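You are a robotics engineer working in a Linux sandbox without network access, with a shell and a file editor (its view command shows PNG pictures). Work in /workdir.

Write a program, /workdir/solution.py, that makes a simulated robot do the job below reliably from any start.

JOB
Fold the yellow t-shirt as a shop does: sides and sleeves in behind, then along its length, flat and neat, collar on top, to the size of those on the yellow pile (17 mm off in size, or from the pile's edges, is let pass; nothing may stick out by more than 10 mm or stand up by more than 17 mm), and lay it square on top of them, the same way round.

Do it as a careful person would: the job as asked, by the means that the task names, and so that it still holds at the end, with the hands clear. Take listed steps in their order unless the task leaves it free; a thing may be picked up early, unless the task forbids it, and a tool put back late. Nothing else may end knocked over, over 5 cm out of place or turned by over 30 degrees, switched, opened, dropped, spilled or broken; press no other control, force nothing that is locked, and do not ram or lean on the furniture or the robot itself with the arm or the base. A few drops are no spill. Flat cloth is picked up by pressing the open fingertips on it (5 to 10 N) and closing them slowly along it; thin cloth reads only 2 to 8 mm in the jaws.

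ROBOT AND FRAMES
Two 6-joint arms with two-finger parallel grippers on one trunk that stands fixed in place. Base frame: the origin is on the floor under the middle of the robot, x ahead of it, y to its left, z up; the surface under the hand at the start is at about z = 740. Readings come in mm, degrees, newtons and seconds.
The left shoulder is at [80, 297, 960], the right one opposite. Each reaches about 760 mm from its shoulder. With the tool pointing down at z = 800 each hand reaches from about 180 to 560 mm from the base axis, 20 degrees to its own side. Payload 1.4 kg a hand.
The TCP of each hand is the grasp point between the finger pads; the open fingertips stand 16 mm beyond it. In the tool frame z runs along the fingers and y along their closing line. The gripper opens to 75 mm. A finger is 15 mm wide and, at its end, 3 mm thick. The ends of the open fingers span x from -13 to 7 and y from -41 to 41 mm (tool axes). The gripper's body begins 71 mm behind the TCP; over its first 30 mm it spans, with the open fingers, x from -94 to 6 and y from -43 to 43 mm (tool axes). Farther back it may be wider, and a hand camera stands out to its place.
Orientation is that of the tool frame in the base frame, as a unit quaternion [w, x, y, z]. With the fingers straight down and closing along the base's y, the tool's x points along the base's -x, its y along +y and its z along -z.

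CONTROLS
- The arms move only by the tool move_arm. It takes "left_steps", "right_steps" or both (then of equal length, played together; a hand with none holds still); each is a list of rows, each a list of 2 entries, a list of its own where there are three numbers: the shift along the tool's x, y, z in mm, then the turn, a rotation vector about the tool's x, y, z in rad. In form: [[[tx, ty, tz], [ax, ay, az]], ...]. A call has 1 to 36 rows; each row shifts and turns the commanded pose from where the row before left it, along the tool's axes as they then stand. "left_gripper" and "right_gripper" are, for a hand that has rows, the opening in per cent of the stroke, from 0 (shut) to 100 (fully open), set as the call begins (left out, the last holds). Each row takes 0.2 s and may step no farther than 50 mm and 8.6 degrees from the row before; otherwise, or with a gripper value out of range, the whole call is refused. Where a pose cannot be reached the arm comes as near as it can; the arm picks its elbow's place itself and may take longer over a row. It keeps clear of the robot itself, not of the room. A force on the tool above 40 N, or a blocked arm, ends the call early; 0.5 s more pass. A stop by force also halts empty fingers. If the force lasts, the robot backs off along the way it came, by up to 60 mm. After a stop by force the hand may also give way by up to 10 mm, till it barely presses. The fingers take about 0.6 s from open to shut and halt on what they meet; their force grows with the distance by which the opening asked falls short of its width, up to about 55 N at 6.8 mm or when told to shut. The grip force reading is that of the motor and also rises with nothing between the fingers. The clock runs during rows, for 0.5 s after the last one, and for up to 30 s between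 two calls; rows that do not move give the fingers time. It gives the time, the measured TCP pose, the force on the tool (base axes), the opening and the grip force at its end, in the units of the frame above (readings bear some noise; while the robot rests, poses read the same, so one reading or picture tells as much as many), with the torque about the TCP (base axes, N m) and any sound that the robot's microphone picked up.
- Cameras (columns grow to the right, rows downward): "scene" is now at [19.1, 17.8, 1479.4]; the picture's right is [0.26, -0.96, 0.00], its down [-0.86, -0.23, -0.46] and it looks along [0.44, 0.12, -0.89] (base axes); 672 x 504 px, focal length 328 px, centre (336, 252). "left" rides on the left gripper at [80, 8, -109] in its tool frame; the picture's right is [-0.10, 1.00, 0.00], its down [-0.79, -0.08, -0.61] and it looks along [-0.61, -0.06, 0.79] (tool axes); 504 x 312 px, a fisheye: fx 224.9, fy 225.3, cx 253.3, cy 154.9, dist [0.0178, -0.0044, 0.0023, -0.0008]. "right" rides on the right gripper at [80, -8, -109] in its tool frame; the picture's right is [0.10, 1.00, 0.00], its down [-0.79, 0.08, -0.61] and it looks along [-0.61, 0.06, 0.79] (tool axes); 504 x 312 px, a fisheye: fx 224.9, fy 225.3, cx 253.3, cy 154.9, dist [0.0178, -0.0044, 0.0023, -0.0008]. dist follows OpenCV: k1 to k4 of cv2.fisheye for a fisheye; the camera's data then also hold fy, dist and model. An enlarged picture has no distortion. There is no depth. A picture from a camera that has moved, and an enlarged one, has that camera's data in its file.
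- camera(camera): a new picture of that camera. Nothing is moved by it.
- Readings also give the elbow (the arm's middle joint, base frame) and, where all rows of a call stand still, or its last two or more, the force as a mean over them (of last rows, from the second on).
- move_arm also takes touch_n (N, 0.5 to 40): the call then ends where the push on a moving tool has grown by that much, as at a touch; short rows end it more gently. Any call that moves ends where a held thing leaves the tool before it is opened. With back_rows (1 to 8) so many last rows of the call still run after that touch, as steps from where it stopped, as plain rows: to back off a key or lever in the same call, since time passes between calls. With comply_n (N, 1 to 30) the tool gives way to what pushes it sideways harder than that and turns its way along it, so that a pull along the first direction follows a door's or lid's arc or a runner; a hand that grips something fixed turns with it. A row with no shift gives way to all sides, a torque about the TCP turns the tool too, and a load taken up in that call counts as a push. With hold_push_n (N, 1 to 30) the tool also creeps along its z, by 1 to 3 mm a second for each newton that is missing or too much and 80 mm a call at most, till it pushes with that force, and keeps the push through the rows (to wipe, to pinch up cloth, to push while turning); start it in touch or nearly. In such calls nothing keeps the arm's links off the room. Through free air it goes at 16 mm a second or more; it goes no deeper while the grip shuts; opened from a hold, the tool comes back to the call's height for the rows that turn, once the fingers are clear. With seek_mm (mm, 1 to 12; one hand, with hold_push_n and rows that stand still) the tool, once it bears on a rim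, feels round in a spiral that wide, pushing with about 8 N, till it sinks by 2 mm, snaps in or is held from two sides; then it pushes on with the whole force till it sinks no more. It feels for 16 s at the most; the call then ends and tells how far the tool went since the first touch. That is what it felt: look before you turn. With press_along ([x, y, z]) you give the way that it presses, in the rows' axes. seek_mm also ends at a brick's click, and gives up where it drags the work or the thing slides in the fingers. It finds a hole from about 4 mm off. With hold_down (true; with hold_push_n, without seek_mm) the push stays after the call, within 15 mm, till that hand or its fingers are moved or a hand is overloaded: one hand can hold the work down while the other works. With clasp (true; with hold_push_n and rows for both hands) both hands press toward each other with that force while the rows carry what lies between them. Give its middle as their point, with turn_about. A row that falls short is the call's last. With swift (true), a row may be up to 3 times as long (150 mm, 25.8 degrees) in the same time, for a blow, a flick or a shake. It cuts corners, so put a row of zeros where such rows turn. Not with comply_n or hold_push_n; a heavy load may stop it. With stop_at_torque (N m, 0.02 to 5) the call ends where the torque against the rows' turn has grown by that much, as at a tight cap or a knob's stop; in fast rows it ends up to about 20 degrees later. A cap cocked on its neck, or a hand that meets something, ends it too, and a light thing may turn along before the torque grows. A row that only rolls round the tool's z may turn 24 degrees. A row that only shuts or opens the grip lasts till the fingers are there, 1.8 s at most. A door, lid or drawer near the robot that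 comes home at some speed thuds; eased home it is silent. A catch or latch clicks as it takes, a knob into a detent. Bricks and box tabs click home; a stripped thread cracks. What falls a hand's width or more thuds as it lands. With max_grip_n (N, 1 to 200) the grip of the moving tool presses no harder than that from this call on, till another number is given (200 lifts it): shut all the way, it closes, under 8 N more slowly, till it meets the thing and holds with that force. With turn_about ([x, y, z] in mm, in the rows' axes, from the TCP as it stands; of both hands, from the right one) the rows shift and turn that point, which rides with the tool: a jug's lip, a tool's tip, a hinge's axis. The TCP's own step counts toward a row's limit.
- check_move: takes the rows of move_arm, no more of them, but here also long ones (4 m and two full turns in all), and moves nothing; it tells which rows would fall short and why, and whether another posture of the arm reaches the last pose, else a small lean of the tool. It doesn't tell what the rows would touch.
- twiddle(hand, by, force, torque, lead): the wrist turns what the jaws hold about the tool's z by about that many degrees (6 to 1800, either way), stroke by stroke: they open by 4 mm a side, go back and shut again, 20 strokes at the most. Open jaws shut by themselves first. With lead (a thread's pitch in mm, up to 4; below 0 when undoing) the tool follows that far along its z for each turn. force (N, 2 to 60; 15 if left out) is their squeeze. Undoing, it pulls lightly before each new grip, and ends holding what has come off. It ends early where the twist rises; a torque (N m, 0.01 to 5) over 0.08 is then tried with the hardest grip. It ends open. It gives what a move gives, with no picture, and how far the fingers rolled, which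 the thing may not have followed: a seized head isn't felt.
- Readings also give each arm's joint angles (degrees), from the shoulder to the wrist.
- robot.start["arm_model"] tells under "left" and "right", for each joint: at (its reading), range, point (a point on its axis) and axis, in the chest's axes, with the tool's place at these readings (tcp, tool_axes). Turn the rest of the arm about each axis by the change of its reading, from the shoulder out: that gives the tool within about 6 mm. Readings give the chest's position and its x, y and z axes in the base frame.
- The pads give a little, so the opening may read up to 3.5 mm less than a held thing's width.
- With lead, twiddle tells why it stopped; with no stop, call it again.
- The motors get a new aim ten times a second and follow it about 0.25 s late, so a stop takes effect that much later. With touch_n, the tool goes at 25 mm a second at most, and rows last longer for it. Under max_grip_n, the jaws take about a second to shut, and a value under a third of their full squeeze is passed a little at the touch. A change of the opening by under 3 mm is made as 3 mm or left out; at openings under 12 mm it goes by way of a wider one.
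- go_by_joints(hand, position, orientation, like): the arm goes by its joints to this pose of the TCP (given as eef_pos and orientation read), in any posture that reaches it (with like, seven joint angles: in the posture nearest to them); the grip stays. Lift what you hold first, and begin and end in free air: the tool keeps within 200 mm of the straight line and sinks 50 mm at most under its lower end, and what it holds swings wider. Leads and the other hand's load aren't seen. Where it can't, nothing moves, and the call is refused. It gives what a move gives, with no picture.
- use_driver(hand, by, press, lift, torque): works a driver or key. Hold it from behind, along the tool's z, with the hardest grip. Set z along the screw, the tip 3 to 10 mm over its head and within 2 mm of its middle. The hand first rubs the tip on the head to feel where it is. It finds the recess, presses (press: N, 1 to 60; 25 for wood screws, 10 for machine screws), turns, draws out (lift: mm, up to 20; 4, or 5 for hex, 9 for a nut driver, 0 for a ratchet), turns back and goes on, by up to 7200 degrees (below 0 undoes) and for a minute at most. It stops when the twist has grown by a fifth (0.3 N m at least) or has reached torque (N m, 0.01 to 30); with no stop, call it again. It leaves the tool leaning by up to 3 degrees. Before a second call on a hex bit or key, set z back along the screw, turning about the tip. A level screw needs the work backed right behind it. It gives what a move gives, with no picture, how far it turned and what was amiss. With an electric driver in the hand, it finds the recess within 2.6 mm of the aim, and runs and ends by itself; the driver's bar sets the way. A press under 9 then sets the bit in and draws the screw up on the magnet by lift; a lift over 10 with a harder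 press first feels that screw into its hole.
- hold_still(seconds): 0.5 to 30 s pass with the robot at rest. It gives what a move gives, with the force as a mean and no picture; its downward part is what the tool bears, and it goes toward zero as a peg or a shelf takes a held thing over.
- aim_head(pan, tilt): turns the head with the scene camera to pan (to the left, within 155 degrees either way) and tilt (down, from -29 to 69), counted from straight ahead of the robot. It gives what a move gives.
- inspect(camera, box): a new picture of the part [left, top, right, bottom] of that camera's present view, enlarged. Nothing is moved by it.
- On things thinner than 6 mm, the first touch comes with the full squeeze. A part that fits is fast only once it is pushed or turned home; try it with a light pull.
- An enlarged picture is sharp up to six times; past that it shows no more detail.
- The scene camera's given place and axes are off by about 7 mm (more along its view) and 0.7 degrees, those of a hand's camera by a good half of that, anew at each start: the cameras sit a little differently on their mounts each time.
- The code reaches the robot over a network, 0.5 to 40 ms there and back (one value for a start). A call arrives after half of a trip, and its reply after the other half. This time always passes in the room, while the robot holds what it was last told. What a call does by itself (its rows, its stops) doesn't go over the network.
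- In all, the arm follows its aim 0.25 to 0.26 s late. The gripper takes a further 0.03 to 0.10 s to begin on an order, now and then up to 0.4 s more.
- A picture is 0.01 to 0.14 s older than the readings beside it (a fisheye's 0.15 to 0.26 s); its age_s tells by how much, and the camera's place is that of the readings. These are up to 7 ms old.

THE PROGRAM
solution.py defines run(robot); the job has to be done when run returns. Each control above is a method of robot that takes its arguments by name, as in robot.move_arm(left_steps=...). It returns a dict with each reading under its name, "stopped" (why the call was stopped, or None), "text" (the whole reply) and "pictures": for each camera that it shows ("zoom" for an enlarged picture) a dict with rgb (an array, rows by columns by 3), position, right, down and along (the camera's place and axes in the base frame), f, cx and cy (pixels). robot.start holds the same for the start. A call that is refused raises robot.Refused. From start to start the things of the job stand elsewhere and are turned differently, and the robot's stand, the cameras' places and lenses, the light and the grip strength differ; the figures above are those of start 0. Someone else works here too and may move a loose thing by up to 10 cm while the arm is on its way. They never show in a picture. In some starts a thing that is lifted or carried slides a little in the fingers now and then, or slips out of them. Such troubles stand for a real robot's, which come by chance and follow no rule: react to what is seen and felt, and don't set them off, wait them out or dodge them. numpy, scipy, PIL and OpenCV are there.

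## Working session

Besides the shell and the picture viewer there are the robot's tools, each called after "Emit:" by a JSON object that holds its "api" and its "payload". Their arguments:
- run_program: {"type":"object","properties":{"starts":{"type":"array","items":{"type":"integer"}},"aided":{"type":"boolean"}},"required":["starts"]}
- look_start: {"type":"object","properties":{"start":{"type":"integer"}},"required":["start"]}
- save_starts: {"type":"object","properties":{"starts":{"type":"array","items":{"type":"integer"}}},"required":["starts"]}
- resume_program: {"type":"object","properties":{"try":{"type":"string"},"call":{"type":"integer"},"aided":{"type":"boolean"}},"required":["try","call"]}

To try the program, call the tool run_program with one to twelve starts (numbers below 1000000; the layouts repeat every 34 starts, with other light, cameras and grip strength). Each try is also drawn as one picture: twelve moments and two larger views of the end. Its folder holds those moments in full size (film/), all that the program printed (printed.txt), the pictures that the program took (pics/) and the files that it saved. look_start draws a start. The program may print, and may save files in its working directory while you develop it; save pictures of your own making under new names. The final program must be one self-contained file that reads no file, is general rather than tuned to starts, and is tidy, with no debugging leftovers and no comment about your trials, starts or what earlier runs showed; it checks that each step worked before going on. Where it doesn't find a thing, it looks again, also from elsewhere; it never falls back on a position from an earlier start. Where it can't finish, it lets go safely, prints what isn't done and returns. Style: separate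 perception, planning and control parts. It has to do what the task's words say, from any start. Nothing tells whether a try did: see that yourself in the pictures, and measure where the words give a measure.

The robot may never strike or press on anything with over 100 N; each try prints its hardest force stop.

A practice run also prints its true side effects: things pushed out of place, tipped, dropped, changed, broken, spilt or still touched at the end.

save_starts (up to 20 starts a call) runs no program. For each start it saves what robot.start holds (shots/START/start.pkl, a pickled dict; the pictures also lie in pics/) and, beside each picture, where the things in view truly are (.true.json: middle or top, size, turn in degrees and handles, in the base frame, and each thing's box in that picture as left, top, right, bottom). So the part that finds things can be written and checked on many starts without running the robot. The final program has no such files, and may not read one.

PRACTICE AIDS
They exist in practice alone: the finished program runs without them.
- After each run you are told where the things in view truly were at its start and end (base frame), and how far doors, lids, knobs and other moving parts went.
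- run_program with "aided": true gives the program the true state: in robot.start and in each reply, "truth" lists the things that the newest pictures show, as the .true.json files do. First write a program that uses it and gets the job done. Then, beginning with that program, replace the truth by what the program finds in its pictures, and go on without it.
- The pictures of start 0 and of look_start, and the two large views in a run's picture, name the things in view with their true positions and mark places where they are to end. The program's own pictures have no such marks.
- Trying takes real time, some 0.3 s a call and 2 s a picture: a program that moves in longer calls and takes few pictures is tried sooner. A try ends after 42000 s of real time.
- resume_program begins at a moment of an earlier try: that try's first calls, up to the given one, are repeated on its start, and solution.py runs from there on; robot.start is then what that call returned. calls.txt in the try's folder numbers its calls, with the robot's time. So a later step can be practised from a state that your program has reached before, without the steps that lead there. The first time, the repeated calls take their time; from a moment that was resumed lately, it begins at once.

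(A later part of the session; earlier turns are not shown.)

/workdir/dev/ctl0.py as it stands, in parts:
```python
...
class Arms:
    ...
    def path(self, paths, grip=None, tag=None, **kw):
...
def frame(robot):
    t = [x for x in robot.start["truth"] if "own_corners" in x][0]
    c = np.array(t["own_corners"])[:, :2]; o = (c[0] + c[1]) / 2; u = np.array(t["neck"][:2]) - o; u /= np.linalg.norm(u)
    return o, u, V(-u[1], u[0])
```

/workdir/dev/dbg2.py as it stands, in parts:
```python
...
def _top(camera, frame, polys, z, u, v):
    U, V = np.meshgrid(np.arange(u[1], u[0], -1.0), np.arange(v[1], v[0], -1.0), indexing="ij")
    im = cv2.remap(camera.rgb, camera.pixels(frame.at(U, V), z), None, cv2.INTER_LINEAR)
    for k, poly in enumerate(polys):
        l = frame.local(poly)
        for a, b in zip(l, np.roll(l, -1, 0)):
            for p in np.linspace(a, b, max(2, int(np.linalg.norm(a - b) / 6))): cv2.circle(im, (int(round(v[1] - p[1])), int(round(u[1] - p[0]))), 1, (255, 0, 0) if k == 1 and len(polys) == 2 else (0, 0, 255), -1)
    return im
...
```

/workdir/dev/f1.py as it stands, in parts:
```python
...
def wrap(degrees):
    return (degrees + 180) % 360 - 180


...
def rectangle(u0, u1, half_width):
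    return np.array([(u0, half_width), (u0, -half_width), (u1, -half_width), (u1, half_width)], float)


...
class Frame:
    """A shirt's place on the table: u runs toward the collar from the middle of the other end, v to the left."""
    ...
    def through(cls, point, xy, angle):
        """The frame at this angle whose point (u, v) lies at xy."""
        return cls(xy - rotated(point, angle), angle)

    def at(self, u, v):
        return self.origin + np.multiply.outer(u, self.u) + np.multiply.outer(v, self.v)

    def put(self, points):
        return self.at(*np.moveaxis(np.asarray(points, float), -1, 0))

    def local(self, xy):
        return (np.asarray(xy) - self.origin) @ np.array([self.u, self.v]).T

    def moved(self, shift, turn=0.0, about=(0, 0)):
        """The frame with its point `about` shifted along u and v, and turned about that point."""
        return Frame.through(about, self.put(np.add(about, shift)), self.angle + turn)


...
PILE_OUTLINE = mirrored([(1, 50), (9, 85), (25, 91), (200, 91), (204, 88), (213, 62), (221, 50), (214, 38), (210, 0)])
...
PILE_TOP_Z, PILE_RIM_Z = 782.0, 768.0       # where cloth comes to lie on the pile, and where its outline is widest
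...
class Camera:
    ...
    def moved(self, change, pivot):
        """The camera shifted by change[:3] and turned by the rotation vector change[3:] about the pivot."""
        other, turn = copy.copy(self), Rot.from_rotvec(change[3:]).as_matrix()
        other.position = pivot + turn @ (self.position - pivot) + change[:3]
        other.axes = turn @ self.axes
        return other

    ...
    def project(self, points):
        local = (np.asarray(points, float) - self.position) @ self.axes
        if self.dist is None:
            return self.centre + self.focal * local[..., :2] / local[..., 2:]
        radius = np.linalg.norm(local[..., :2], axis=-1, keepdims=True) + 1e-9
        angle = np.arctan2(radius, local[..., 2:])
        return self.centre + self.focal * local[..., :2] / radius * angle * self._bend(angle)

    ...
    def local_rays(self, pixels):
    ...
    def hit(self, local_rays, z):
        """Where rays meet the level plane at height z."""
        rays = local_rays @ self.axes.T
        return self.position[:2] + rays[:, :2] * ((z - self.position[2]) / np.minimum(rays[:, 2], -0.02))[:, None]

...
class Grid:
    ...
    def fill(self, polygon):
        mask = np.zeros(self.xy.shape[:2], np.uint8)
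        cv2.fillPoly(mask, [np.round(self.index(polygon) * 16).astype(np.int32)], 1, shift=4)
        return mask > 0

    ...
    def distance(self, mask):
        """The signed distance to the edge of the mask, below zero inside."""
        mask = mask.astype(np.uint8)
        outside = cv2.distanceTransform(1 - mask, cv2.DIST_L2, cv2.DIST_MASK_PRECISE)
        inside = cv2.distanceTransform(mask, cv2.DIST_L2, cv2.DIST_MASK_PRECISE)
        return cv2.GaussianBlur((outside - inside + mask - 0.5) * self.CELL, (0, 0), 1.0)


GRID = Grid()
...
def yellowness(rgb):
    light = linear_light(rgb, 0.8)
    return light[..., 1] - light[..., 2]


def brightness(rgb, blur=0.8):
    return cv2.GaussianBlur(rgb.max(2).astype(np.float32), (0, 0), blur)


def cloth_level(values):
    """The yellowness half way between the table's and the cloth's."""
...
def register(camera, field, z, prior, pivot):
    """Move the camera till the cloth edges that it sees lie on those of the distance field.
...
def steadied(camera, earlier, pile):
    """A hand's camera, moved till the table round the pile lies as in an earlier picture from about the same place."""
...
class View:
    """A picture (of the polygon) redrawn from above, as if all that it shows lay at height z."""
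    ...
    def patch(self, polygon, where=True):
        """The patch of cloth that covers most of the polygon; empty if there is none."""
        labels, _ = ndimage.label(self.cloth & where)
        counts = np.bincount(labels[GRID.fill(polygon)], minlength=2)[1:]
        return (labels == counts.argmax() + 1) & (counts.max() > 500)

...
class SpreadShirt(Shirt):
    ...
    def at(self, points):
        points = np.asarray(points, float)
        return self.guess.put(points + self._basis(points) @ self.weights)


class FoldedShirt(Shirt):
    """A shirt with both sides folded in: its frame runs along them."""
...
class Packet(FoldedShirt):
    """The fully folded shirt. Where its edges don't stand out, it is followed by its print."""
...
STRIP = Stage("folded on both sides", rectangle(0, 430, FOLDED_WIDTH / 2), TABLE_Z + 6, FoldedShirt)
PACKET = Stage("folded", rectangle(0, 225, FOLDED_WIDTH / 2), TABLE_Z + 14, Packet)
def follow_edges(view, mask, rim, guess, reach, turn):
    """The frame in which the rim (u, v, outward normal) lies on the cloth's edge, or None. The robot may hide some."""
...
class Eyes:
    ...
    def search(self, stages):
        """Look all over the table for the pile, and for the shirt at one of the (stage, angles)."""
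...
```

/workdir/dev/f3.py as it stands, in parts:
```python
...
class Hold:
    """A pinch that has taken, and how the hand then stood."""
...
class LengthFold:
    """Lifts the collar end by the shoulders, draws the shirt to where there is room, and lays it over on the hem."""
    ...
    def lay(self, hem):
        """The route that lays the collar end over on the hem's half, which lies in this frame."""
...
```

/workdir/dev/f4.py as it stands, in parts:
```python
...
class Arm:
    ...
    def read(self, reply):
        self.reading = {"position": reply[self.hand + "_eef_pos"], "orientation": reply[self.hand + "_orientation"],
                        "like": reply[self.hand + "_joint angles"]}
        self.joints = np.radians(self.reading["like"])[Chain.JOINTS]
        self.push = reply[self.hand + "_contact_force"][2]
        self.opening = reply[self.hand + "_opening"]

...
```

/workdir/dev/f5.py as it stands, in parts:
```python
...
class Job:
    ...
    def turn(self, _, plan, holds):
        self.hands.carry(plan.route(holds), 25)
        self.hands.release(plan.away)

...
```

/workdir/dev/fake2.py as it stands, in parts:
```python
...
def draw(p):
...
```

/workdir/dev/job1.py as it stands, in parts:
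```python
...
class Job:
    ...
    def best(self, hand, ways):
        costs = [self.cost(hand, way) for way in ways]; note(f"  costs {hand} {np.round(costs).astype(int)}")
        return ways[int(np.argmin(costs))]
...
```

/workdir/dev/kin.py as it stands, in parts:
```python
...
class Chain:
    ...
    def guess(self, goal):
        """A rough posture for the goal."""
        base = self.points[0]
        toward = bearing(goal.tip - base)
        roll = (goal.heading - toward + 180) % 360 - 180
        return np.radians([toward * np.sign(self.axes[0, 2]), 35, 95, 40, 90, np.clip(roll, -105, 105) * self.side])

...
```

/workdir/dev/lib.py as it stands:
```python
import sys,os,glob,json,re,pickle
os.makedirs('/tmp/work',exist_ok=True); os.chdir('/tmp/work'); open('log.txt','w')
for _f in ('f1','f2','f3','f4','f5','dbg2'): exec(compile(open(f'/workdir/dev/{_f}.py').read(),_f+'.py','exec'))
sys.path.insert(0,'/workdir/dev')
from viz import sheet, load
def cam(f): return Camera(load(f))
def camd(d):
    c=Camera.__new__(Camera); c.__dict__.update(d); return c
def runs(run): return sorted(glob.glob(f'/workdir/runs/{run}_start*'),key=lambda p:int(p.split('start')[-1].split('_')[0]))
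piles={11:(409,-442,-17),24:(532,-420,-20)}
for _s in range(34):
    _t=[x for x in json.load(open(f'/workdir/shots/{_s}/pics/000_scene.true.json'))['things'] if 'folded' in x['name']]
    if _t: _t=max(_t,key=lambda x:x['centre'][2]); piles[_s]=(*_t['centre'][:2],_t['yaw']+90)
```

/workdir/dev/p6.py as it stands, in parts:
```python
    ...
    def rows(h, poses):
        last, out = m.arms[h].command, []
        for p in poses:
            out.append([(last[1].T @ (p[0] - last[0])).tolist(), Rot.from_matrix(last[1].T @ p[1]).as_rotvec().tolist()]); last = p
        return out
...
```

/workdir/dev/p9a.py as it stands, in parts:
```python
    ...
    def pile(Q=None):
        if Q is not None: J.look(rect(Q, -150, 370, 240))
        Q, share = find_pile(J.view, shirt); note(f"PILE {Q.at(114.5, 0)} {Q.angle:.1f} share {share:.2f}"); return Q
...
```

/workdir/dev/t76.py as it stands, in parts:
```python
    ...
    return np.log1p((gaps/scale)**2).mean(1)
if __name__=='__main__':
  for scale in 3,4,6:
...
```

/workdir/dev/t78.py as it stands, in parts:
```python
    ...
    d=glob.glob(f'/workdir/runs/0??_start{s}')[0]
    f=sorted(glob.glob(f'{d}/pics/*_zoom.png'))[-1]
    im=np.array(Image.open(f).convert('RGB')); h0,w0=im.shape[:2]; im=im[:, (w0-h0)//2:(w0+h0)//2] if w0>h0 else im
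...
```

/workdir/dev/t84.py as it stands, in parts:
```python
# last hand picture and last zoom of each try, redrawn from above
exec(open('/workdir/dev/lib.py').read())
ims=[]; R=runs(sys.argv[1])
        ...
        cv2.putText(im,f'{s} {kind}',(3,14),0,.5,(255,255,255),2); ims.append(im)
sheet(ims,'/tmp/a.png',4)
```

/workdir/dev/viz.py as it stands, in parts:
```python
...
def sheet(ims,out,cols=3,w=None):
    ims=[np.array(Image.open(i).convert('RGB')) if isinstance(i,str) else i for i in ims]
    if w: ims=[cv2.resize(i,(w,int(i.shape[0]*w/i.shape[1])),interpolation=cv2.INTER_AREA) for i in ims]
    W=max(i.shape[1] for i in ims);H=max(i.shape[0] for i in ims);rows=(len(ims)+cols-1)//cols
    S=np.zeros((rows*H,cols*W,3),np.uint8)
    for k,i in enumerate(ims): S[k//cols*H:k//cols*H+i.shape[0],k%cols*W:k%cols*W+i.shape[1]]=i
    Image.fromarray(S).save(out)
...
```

View /tmp/a1.png

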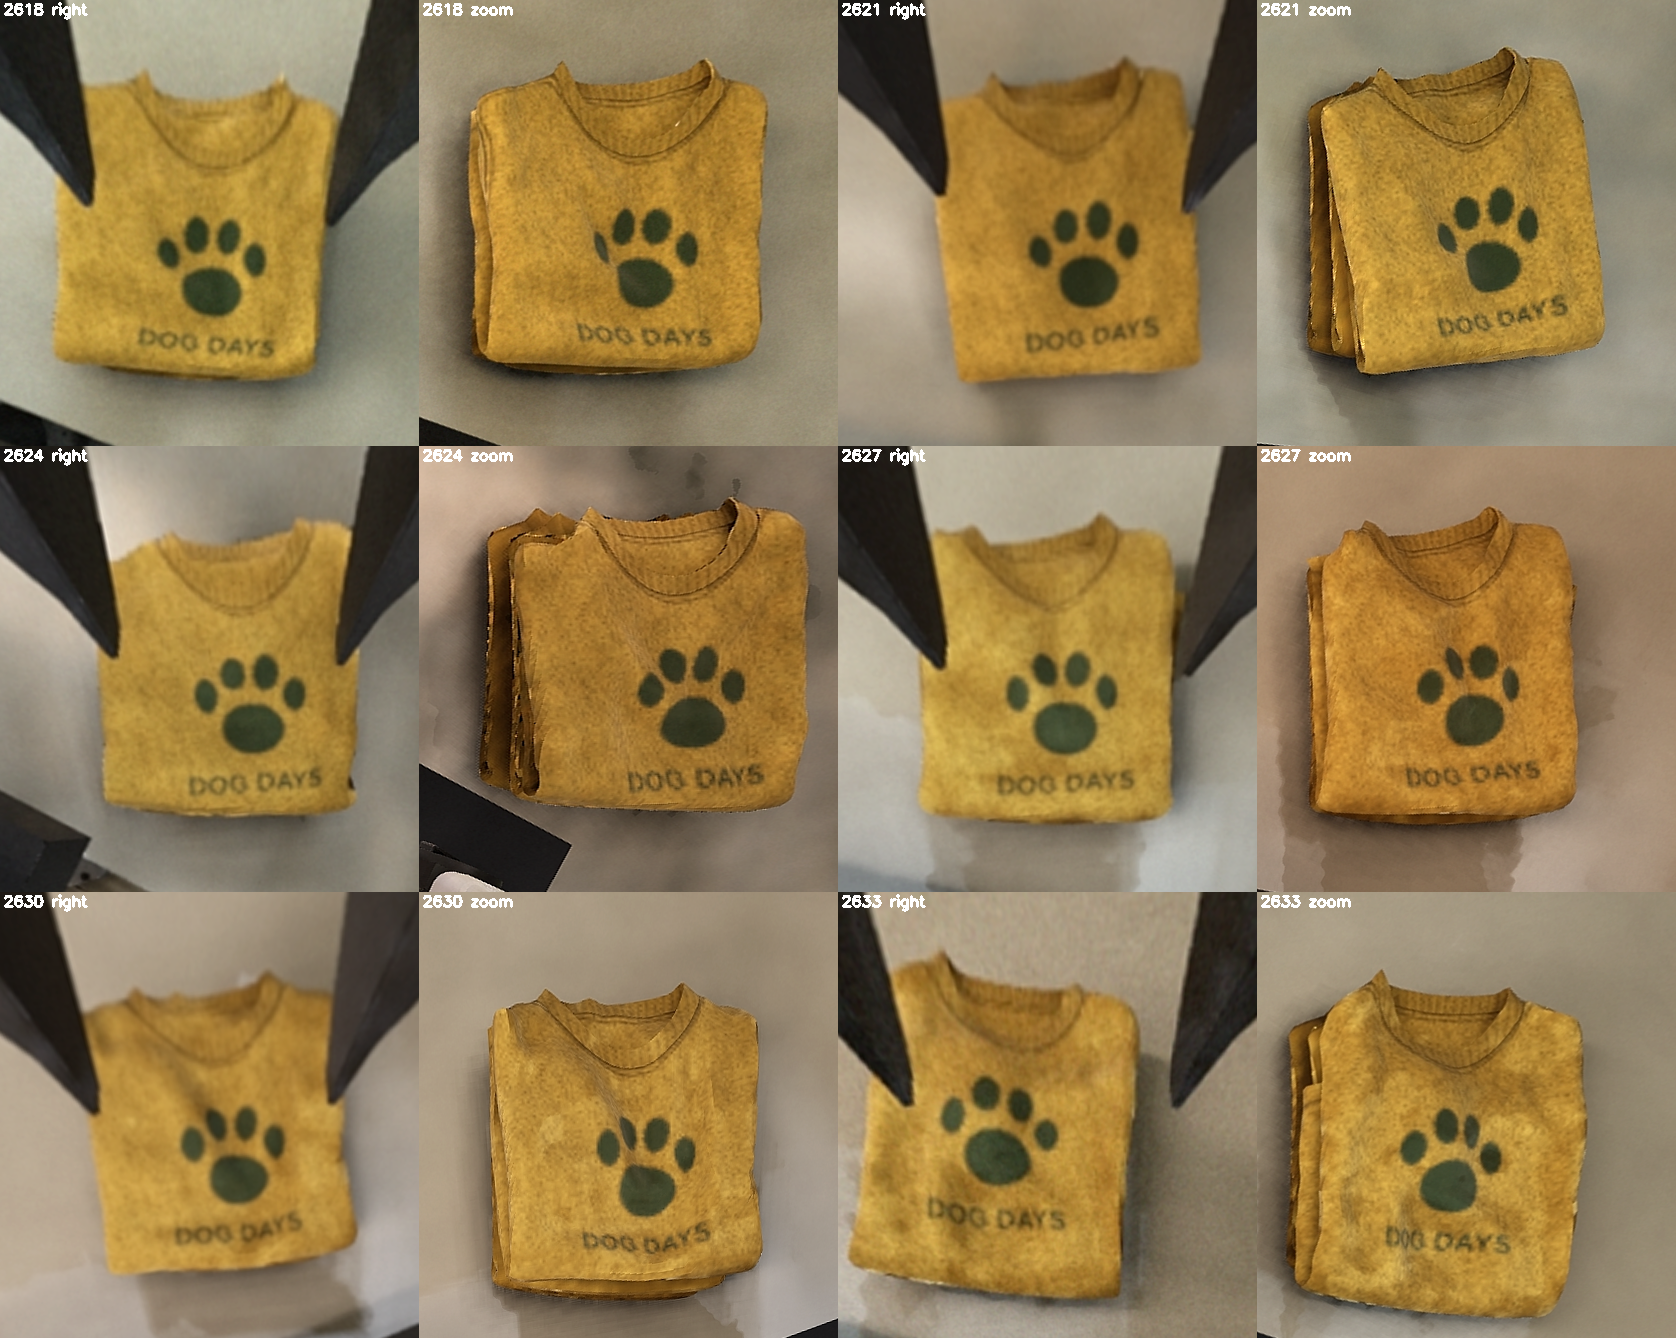

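View /tmp/a2.png

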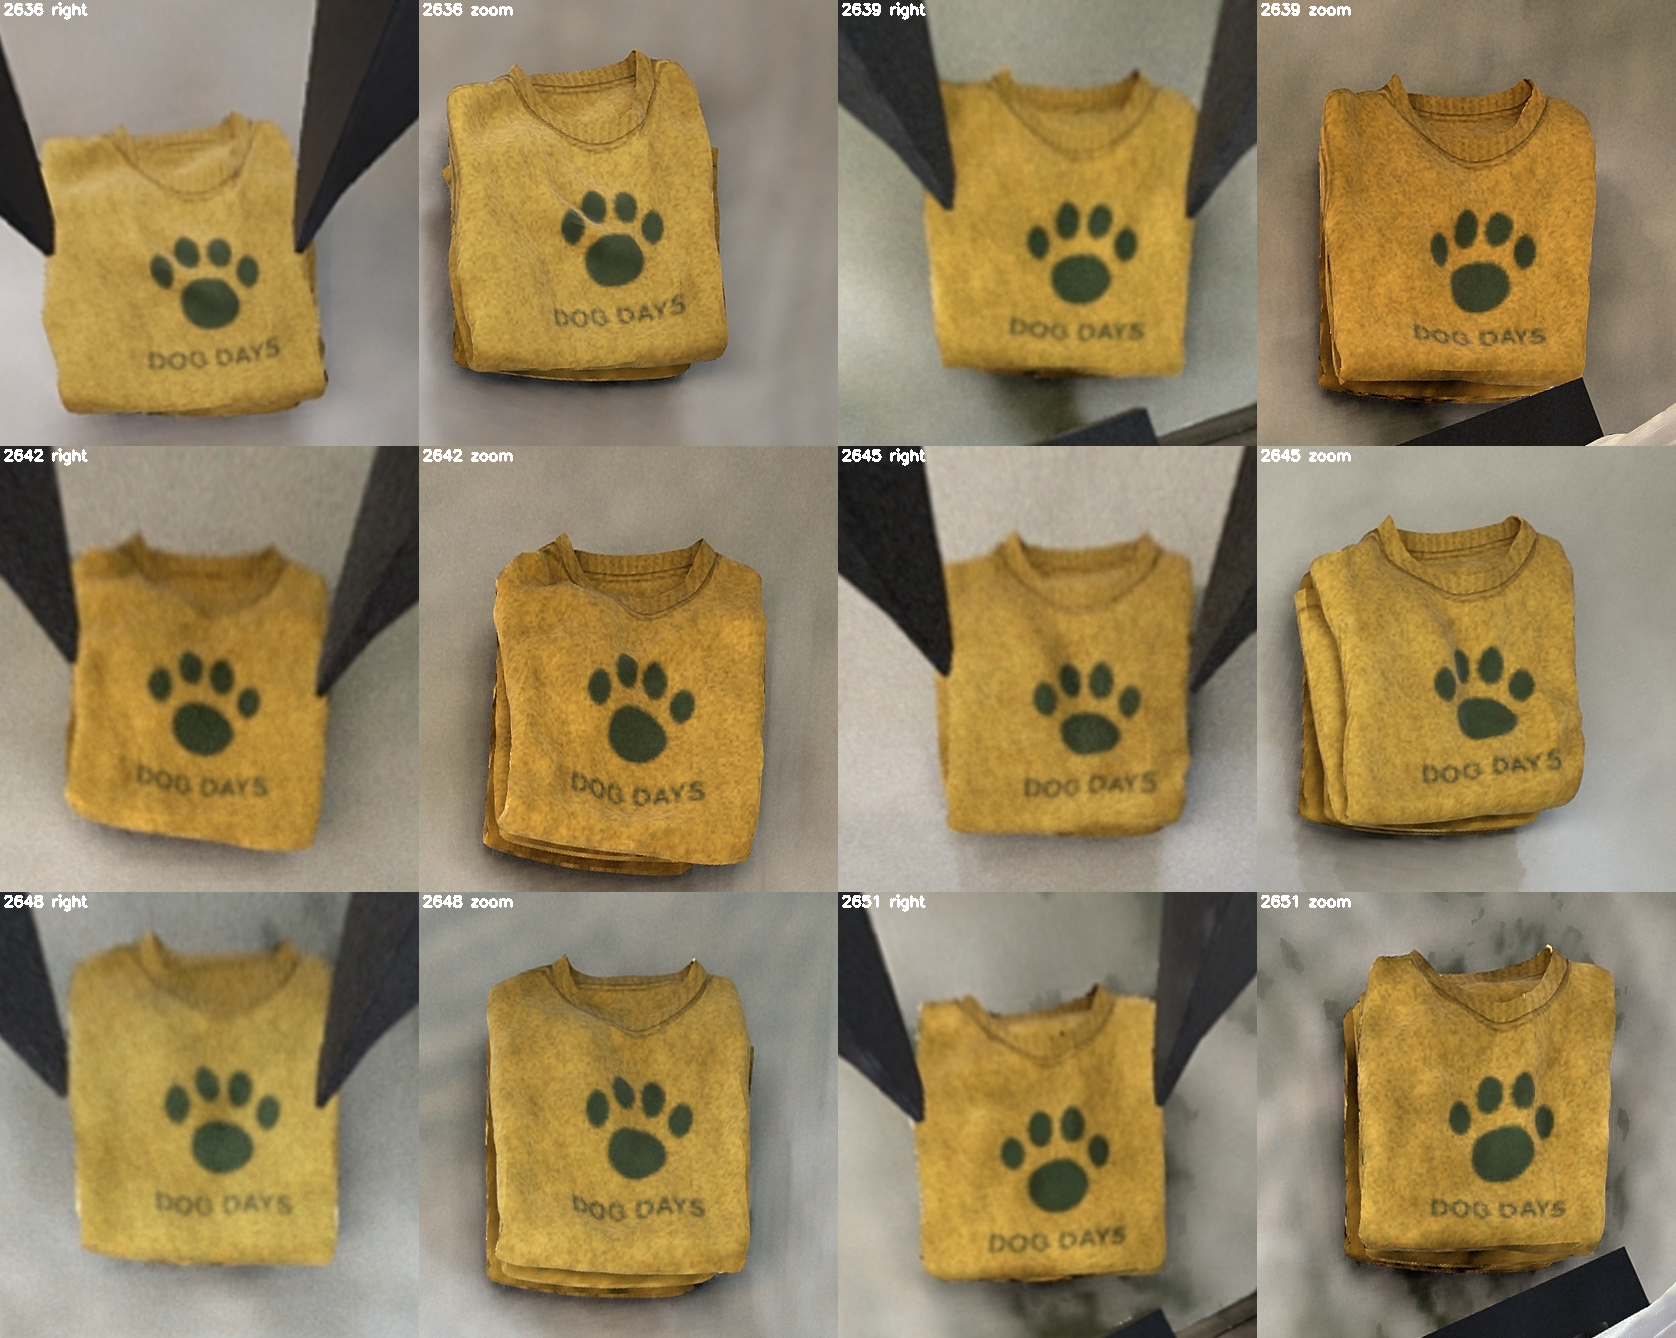

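```bash
cd /workdir/dev; cat > truth038.py <<'E'
# start: (shirt middle, neck, top slab (x,y,turn))
END={2618:((357,-363,792),(464,-337,785),(367,-370,-70)),2621:((354,-385,792),(470,-360,783),(370,-378,-84)),
2624:((320,-471,792),(420,-428,783),(324,-461,-62)),2627:((359,-299,793),(467,-266,783),(368,-305,-78)),
2630:((358,-344,793),(463,-378,783),(366,-348,-110)),2633:((340,-467,792),(469,-433,783),(363,-465,-72)),
2636:((385,-281,791),(512,-272,781),(396,-285,-86)),2639:((306,-419,792),(414,-465,783),(309,-425,-110)),
2642:((520,-413,792),(633,-459,783),(535,-418,-115)),2645:((396,-441,793),(515,-448,783),(406,-446,-90)),
2648:((477,-345,792),(593,-395,778),(484,-344,-110)),2651:((313,-420,793),(413,-463,783),(321,-425,-114))}
E
cat > t85.py <<'E'
# outline of the shirt on the pile from the hand's last picture, registered on the bare pile's true place
exec(open('/workdir/dev/lib.py').read())
exec(open(f'/workdir/dev/truth{sys.argv[1]}.py').read())
def overlook_pics(d):
    fs=sorted(glob.glob(d+'/pics/*_right.png')); cs=[cam(f) for f in fs]
    near=[c for c in cs if np.linalg.norm(c.position-cs[-1].position)<30]
    return near[0],near[-1]
def cameras(d,s):
    x,y,t=END[s][2]; P=Frame((x,y),t+90); pile=Frame.through((113,0),np.array([x,y],float),t+90)
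    bare,last=overlook_pics(d); field=GRID.distance(GRID.fill(pile.put(PILE_OUTLINE))); pivot=np.r_[x,y,900.0]
    prior=np.diag([12,12,8,.035,.035,.05])**2; best=None
    for dx in (-20,0,20):
        for dy in (-20,0,20):
            c=bare.moved(np.r_[dx,dy,0,0,0,0],pivot); ch,_,ok=register(c,field,PILE_RIM_Z,prior,pivot)
            if best is None or ok.sum()>best[0]: best=ok.sum(),ch+np.r_[dx,dy,0,0,0,0],c.moved(ch,pivot)
    b=best[2]; turn=b.axes@bare.axes.T; l=copy.copy(last); l.axes=turn@last.axes; l.position=b.position+turn@(last.position-bare.position)
    return P,b,steadied(l,b,pile)
if __name__=='__main__' and len(sys.argv)<4:
  ims=[]; k=1.45
  for d in runs(sys.argv[1]):
    s=int(d.split('start')[-1])
    if len(sys.argv)>2 and str(s) not in sys.argv[2].split(','): continue
    P,b,c=cameras(d,s)
    U,V=np.meshgrid(np.arange(155,-155,-1/k),np.arange(142,-142,-1/k),indexing='ij')
    Z=np.interp(U,(40,100),(PILE_TOP_Z+14,PILE_TOP_Z+5))
    px=c.project(np.dstack([P.at(U,V),Z])).astype(np.float32)
    im=cv2.remap(c.rgb,px,None,cv2.INTER_CUBIC); im=np.clip(im*(200/np.percentile(im.max(2),97)),0,255).astype(np.uint8)
    ye=cv2.remap(yellowness(c.rgb),px,None,cv2.INTER_LINEAR); br=cv2.remap(brightness(c.rgb),px,None,cv2.INTER_LINEAR)
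    m=ndimage.binary_fill_holes(ndimage.binary_opening((ye>cloth_level(ye[br>70]))&(br>45),iterations=2)); lab,_=ndimage.label(m); m=lab==lab[U.shape[0]//2,U.shape[1]//2]
    u,v=U[m],V[m]; rows=[(U[i,0],V[i][m[i]].max(),V[i][m[i]].min()) for i in range(len(U)) if m[i].any() and -95<U[i,0]<75]; rows=np.array(rows)
    cols=np.array([(V[0,j],U[:,j][m[:,j]].max(),U[:,j][m[:,j]].min()) for j in range(U.shape[1]) if m[:,j].any() and abs(V[0,j])<75])
    e=[np.median(cols[:,2]),np.percentile(cols[:,1],85),np.percentile(rows[:,2],35),np.percentile(rows[:,1],65)]
    mid,neck,_=END[s]
    print(s,'fold %.0f collar %.0f right %.0f left %.0f'%tuple(e),'size %.0f x %.0f'%(e[1]-e[0],e[3]-e[2]),'| extremes %.0f %.0f %.0f %.0f'%(u.min(),u.max(),v.min(),v.max()),'| true middle',P.local(mid[:2]).round(),'neck',P.local(neck[:2]).round())
    pt=lambda u,v:(int((142-v)*k),int((155-u)*k))
    cv2.rectangle(im,pt(114.5,94.5),pt(-114.5,-94.5),(0,0,255),1); cv2.rectangle(im,pt(131.5,111.5),pt(-131.5,-111.5),(255,0,0),1); cv2.rectangle(im,pt(97.5,77.5),pt(-97.5,-77.5),(255,0,0),1)
    cv2.circle(im,pt(*P.local(neck[:2])),3,(255,255,255),-1); cv2.putText(im,str(s),(3,14),0,.5,(255,255,255),2); ims.append(im)
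  sheet(ims,'/tmp/a.png',4)
E
timeout 550 python3 t85.py 038
```

```text
2618 fold -112 collar 116 right -96 left 109 size 228 x 205 | extremes -113 121 -103 111 | true middle [-7. 10.] neck [102.  -2.]
2621 fold -121 collar 108 right -104 left 92 size 229 x 196 | extremes -128 114 -110 96 | true middle [-17.  -5.] neck [101.   7.]
2624 fold -111 collar 106 right -106 left 94 size 217 x 199 | extremes -113 115 -107 95 | true middle [-8. -7.] neck [100. -16.]
2627 fold -112 collar 111 right -90 left 103 size 223 x 193 | extremes -113 119 -97 108 | true middle [-8.  8.] neck [105.  18.]
2630 fold -112 collar 107 right -100 left 92 size 219 x 193 | extremes -114 113 -106 97 | true middle [-9.  1.] neck [101.   5.]
2633 fold -135 collar 120 right -100 left 103 size 254 x 203 | extremes -139 126 -105 115 | true middle [-22.   5.] neck [111.  -2.]
2636 fold -119 collar 119 right -103 left 104 size 239 x 207 | extremes -121 125 -106 108 | true middle [-11.   5.] neck [117.   5.]
2639 fold -112 collar 117 right -98 left 100 size 229 x 198 | extremes -114 122 -104 105 | true middle [-5.  5.] neck [112.  -2.]
2642 fold -122 collar 110 right -106 left 94 size 232 x 200 | extremes -126 116 -107 105 | true middle [-16.  -2.] neck [106.   4.]
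2645 fold -115 collar 113 right -95 left 95 size 228 x 190 | extremes -117 116 -99 100 | true middle [-10.   5.] neck [109.  -2.]
2648 fold -117 collar 118 right -101 left 99 size 236 x 200 | extremes -118 124 -103 101 | true middle [-6. -3.] neck [120. -11.]
2651 fold -113 collar 111 right -95 left 94 size 223 x 189 | extremes -115 113 -98 96 | true middle [-9.  1.] neck [100.   3.]
```

View /tmp/a.png

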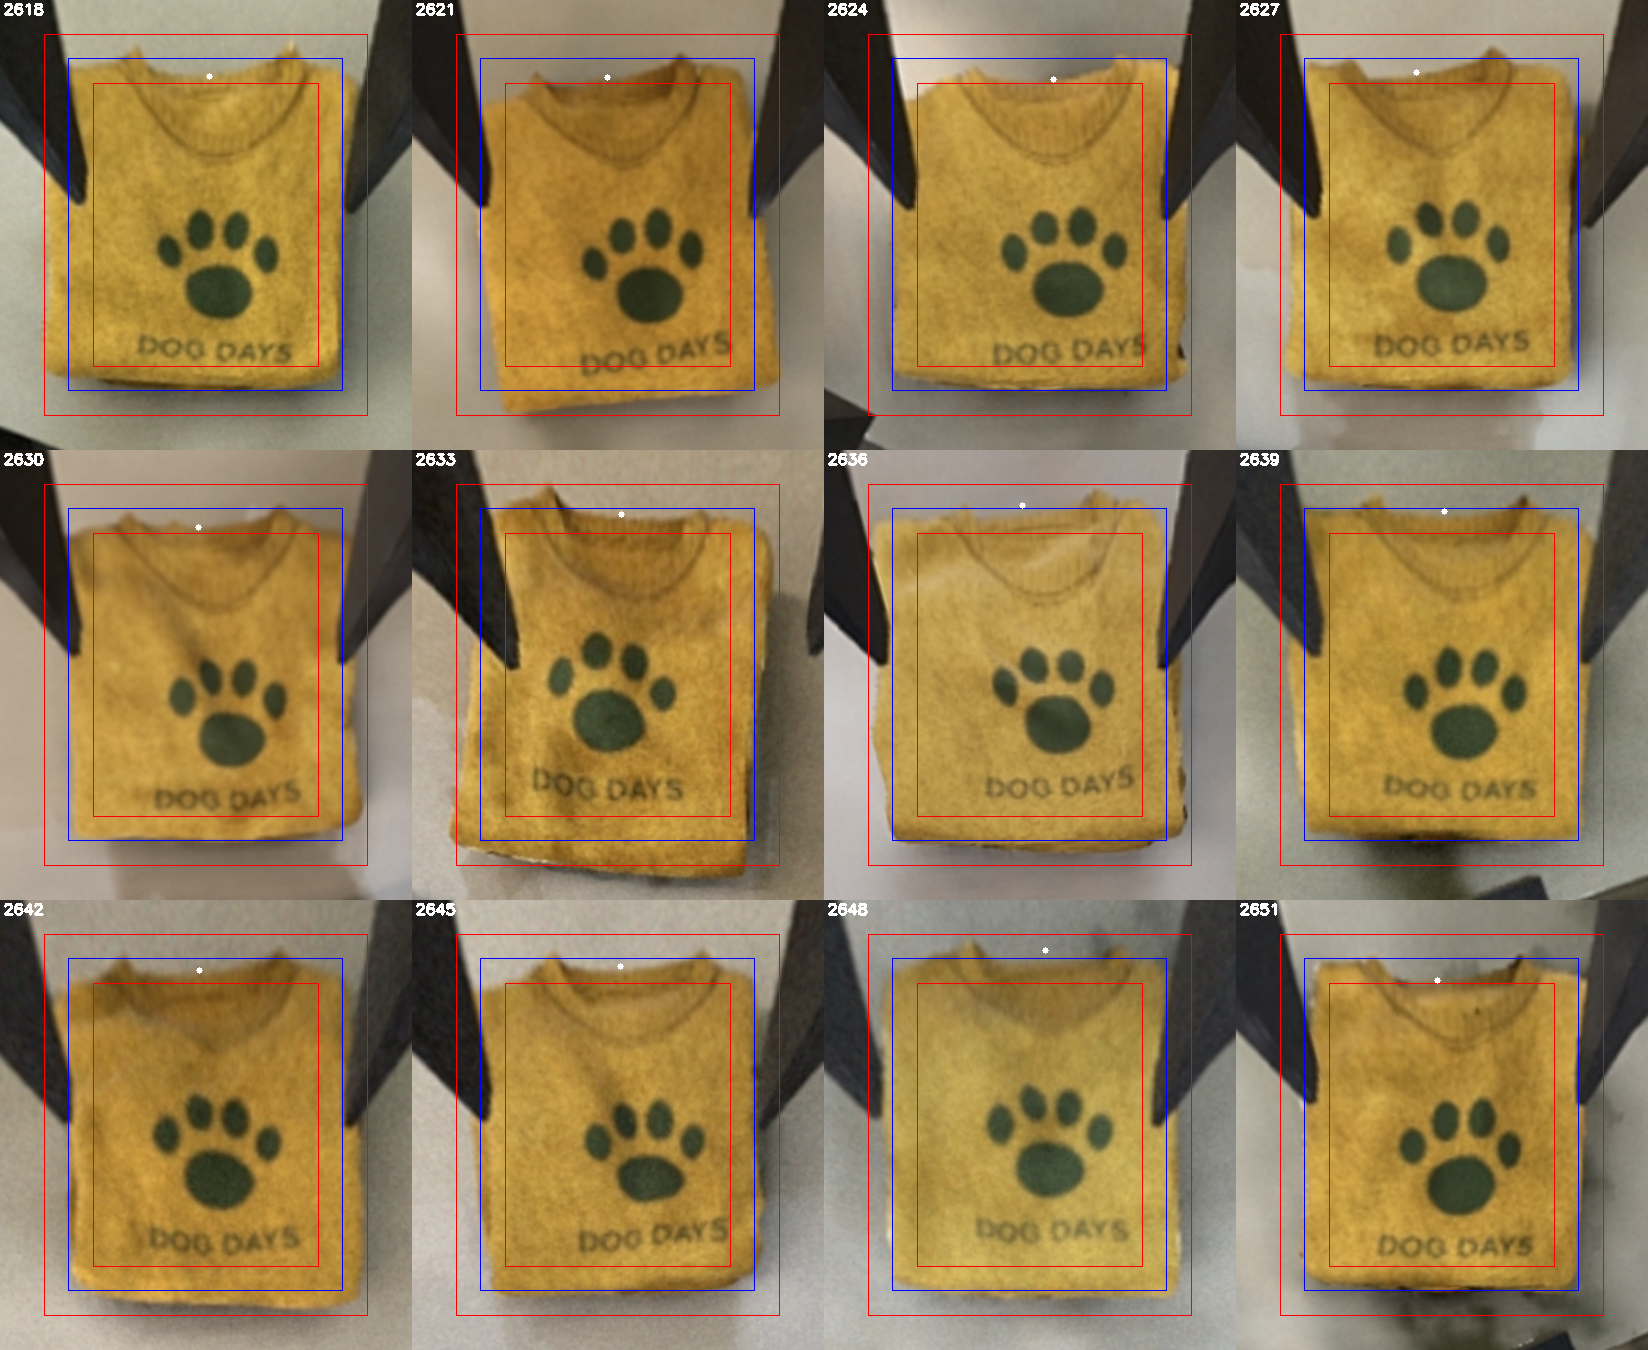

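```bash
cd /workdir/dev; cat > t86.py <<'E'
# calibration of t85's measure on an aided run (post-pat survey of 037)
import sys; sys.argv=['', '038','x','x']
exec(open('/workdir/dev/t85.py').read())
A=[]
for d in runs('037'):
    s=int(d.split('start')[-1]); L=open(d+'/log.txt').read().split('\n'); k_=[i for i,l in enumerate(L) if l.startswith('EXP pat')][-1]
    t=[l for l in L[:k_+4] if 'TRUTH' in l][-1]; c0,yaw,_=eval([l for l in L if 'SLAB top' in l][0].split('top ')[1])
    END[s]=(0,0,(c0[0],c0[1],yaw-90))
    def overlook_pics(d):
        cs=[cam(f) for f in sorted(glob.glob(d+'/pics/*_right.png'))]; near=[c for c in cs if np.linalg.norm(c.position-cs[-1].position)<30]
        return near[0],near[-2]
    P,b,c=cameras(d,s); k=1.45
    U,V=np.meshgrid(np.arange(155,-155,-1/k),np.arange(142,-142,-1/k),indexing='ij'); Z=np.interp(U,(40,100),(PILE_TOP_Z+14,PILE_TOP_Z+5))
    px=c.project(np.dstack([P.at(U,V),Z])).astype(np.float32)
    ye=cv2.remap(yellowness(c.rgb),px,None,cv2.INTER_LINEAR); br=cv2.remap(brightness(c.rgb),px,None,cv2.INTER_LINEAR)
    m=ndimage.binary_fill_holes(ndimage.binary_opening((ye>cloth_level(ye[br>70]))&(br>45),iterations=2)); lab,_=ndimage.label(m); m=lab==lab[U.shape[0]//2,U.shape[1]//2]
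    pts=np.c_[U[m],V[m]]; co=P.local(np.array(eval(re.search(r'corners (\[\[.*?\]\])',t).group(1)))[:,:2]); row=[]
    for su,sv in (-1,1),(-1,-1),(1,-1),(1,1):
        w=np.array([su,sv])/2**.5; row.append((pts@w).max()-(co@w).max())
    print(s,'seen minus true, along the diagonals (fold-left, fold-right, collar-right, collar-left)',np.round(row)); A.append(row)
print(np.median(A,0))
E
timeout 500 python3 t86.py; cat > t87.py <<'E'
import sys,glob,numpy as np,cv2
from viz import sheet
from PIL import Image
# t87.py START first last : zoom pictures by index
d=glob.glob(f'/workdir/runs/0??_start{sys.argv[1]}')[0]; fs=sorted(glob.glob(d+'/pics/*_zoom.png'))[int(sys.argv[2]):int(sys.argv[3])]; ims=[]
for f in fs:
    im=np.array(Image.open(f).convert('RGB')); im=cv2.resize(im,(560,420),interpolation=cv2.INTER_AREA); im=np.clip(im*1.3,0,255).astype(np.uint8); cv2.putText(im,f[-12:-9],(5,16),0,.5,(255,255,255),2); ims.append(im)
sheet(ims,'/tmp/a.png',3)
E
python3 t87.py 2633 4 13
```

```text
2553 seen minus true, along the diagonals (fold-left, fold-right, collar-right, collar-left) [ 3.  2. -2. -1.]
2557 seen minus true, along the diagonals (fold-left, fold-right, collar-right, collar-left) [  6.   3.  -0. -11.]
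2562 seen minus true, along the diagonals (fold-left, fold-right, collar-right, collar-left) [ 4. -0. -1. 13.]
2568 seen minus true, along the diagonals (fold-left, fold-right, collar-right, collar-left) [ 1. -0. -1.  9.]
2570 seen minus true, along the diagonals (fold-left, fold-right, collar-right, collar-left) [ 5.  0. -4. 13.]
2580 seen minus true, along the diagonals (fold-left, fold-right, collar-right, collar-left) [ 2. -1.  2. 15.]
2588 seen minus true, along the diagonals (fold-left, fold-right, collar-right, collar-left) [ 2.  1.  1. 12.]
2593 seen minus true, along the diagonals (fold-left, fold-right, collar-right, collar-left) [ 1. -0. -3. -1.]
2598 seen minus true, along the diagonals (fold-left, fold-right, collar-right, collar-left) [ 5.  2. -3. 15.]
2608 seen minus true, along the diagonals (fold-left, fold-right, collar-right, collar-left) [ 0.  2. -3. 18.]
2610 seen minus true, along the diagonals (fold-left, fold-right, collar-right, collar-left) [-26.  -1.   5.  -7.]
2616 seen minus true, along the diagonals (fold-left, fold-right, collar-right, collar-left) [ 4.  1. -3. 13.]
[ 2.5  0.6 -1.9 12.3]
```

View /tmp/a.png

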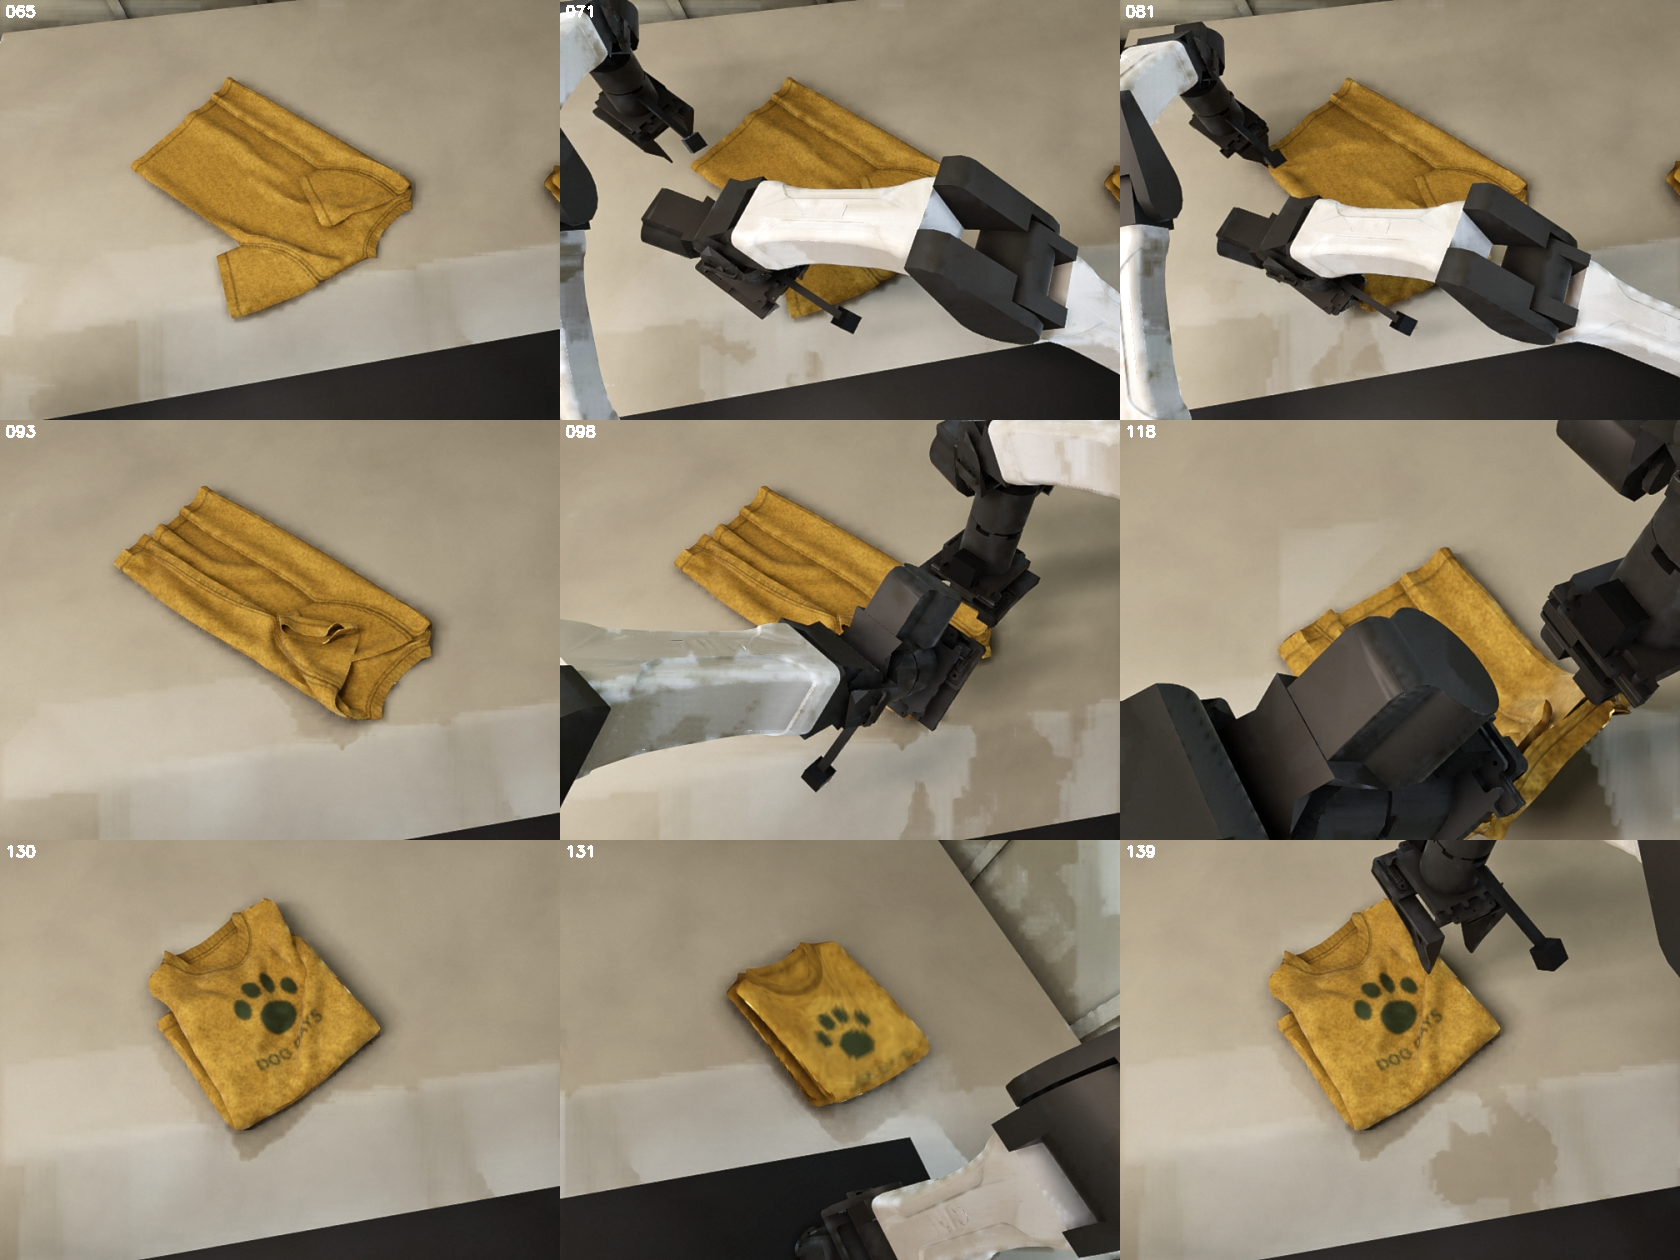

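```bash
cd /workdir/dev; sed -n 75,112p ../runs/038_start2633/calls.txt | tr '\n' ';'; echo; cat > t88.py <<'E'
# offline replay of the length fold's looks
exec(open('/workdir/dev/lib.py').read())
exec(open(f'/workdir/dev/truth{sys.argv[1]}.py').read())
ims=[]
for d in runs(sys.argv[1]):
    s=int(d.split('start')[-1])
    if len(sys.argv)>2 and str(s) not in sys.argv[2].split(','): continue
    fs=sorted(glob.glob(d+'/pics/*.png')); lefts=[i for i,f in enumerate(fs) if f.endswith('left.png')]
    zs=[f for f in fs if f.endswith('zoom.png')]; k=[i for i,f in enumerate(zs) if f<fs[lefts[-1]]][-1]
    fs_,ff,fp=zs[k-1],zs[k+1],zs[k+2]
    def centre(c,z): return c.hit(c.local_rays(np.array([[c.rgb.shape[1]/2,c.rgb.shape[0]/2]])),z)[0]
    c=cam(fs_); v=View(c,STRIP.z); g=Frame.through((215,0),centre(c,STRIP.z),-135); m=v.patch(g.put(STRIP.outline)); strip=FoldedShirt(STRIP,v,m,g)
    plan=LengthFold(strip); holds={h:Hold(p,p.goal) for h,p in plan.pinches.items()}; _,guess=plan.draw(holds)
    rim=strip.rim[strip.rim[:,0]<105]; view=View(cam(ff),STRIP.z); mask=view.patch(guess.put(rim[:,:2].mean(0)+rectangle(-50,50,50)))
    hem=follow_edges(view,mask,rim,guess,45,21); share=open('log.txt').read().split('share')[-1].split()[0]
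    plan.lay(hem or guess); v=View(cam(fp),PACKET.z); pk=Packet(PACKET,v,v.patch(plan.end.put(PACKET.outline)),plan.end)
    P=Frame(END[s][2][:2],END[s][2][2]+90)
    print(s,os.path.basename(fs_)[:3],'calls to follow',int(os.path.basename(ff)[:3])-int(os.path.basename(zs[k])[:3]),'strip %.0f x %.0f'%(strip.length,strip.width),'hem',hem and (guess.local(hem.origin),round(hem.angle-guess.angle,1)),share,'packet %.0f x %.0f'%(pk.length,pk.width),'shift',plan.end.local(pk.frame.origin),'%.1f'%wrap(pk.frame.angle-plan.end.angle), 'collar at %.0f'%(plan.end.local(pk.frame.origin)[0]+pk.length))
    im=_top(view.camera,guess,[(hem or guess).put(rim[i:i+1,:2]) for i in range(0,len(rim),2)],746,(-90,250),(-170,170)); cv2.putText(im,str(s),(3,14),0,.5,(255,255,255),2); ims.append(im)
    ims.append(_top(v.camera,pk.frame,[pk.frame.put(PACKET.outline)],754,(-50,290),(-170,170)))
sheet(ims,'/tmp/a.png',6)
E
timeout 550 python3 t88.py 038
```

```text
75 108.4 s go_by_joints;76 108.4 s inspect;77 111.9 s move_arm;78 114.6 s move_arm;79 117.5 s move_arm;80 117.6 s inspect;81 117.8 s camera;82 117.9 s camera;83 119.1 s move_arm;84 120.2 s move_arm;85 120.9 s move_arm;86 121.6 s move_arm;87 122.5 s move_arm;88 124.5 s move_arm;89 125.4 s move_arm;90 126.7 s move_arm;91 127.7 s move_arm;92 128.8 s move_arm;93 129.7 s move_arm;94 131.7 s move_arm;95 134.2 s move_arm;96 136.7 s move_arm;97 136.7 s inspect;98 139.2 s move_arm;99 141.6 s move_arm;100 142.7 s move_arm;101 143.8 s move_arm;102 146.4 s move_arm;103 148.9 s move_arm;104 151.4 s move_arm;105 152.1 s go_by_joints;106 152.8 s go_by_joints;107 152.8 s inspect;108 153.5 s inspect;109 156.4 s move_arm;110 158.7 s move_arm;111 158.7 s camera;112 165.1 s move_arm;
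2618 091 calls to follow 13 strip 443 x 184 hem (array([ 11.7, -12.7]), 2.1) 0.79 packet 228 x 188 shift [26.2 13.4] -3.4 collar at 254
2621 105 calls to follow 12 strip 433 x 178 hem (array([ 0.6, -1.3]), -1.3) 0.79 packet 237 x 185 shift [24.7 10.7] -2.9 collar at 262
2624 093 calls to follow 13 strip 458 x 190 hem (array([  1.5, -17.4]), 0.2) 0.80 packet 231 x 198 shift [30.3  5.9] 0.1 collar at 261
2627 105 calls to follow 13 strip 437 x 178 hem (array([  2.9, -17.6]), 2.5) 0.81 packet 229 x 188 shift [30.7 18.4] -5.5 collar at 260
2630 098 calls to follow 18 strip 428 x 180 hem (array([ 4.5, -6.2]), -0.1) 0.80 packet 229 x 180 shift [18.9  3.5] -1.1 collar at 248
2633 093 calls to follow 20 strip 428 x 179 hem None 0.16 packet 239 x 192 shift [19.2  4.8] 4.8 collar at 258
2636 097 calls to follow 13 strip 438 x 181 hem (array([ 11.8, -12.3]), 1.9) 0.79 packet 240 x 188 shift [28.5 11.1] -4.6 collar at 268
2639 095 calls to follow 13 strip 432 x 174 hem (array([  4.9, -12.7]), 0.2) 0.77 packet 225 x 182 shift [23.9 15.3] -3.4 collar at 249
2642 089 calls to follow 20 strip 440 x 186 hem (array([ 15.8, -18.1]), 3.4) 0.84 packet 241 x 191 shift [20.5  3.7] 0.2 collar at 262
2645 095 calls to follow 13 strip 442 x 182 hem (array([ 8.4, -6.7]), 0.1) 0.76 packet 233 x 184 shift [23.5  4.2] -1.4 collar at 256
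2648 092 calls to follow 14 strip 435 x 173 hem (array([  6.9, -13.9]), 4.9) 0.79 packet 239 x 185 shift [27.   6.3] -1.2 collar at 266
2651 089 calls to follow 13 strip 430 x 172 hem (array([ -1.3, -27.8]), 3.3) 0.69 packet 223 x 183 shift [24.8 15.4] -4.2 collar at 248
```

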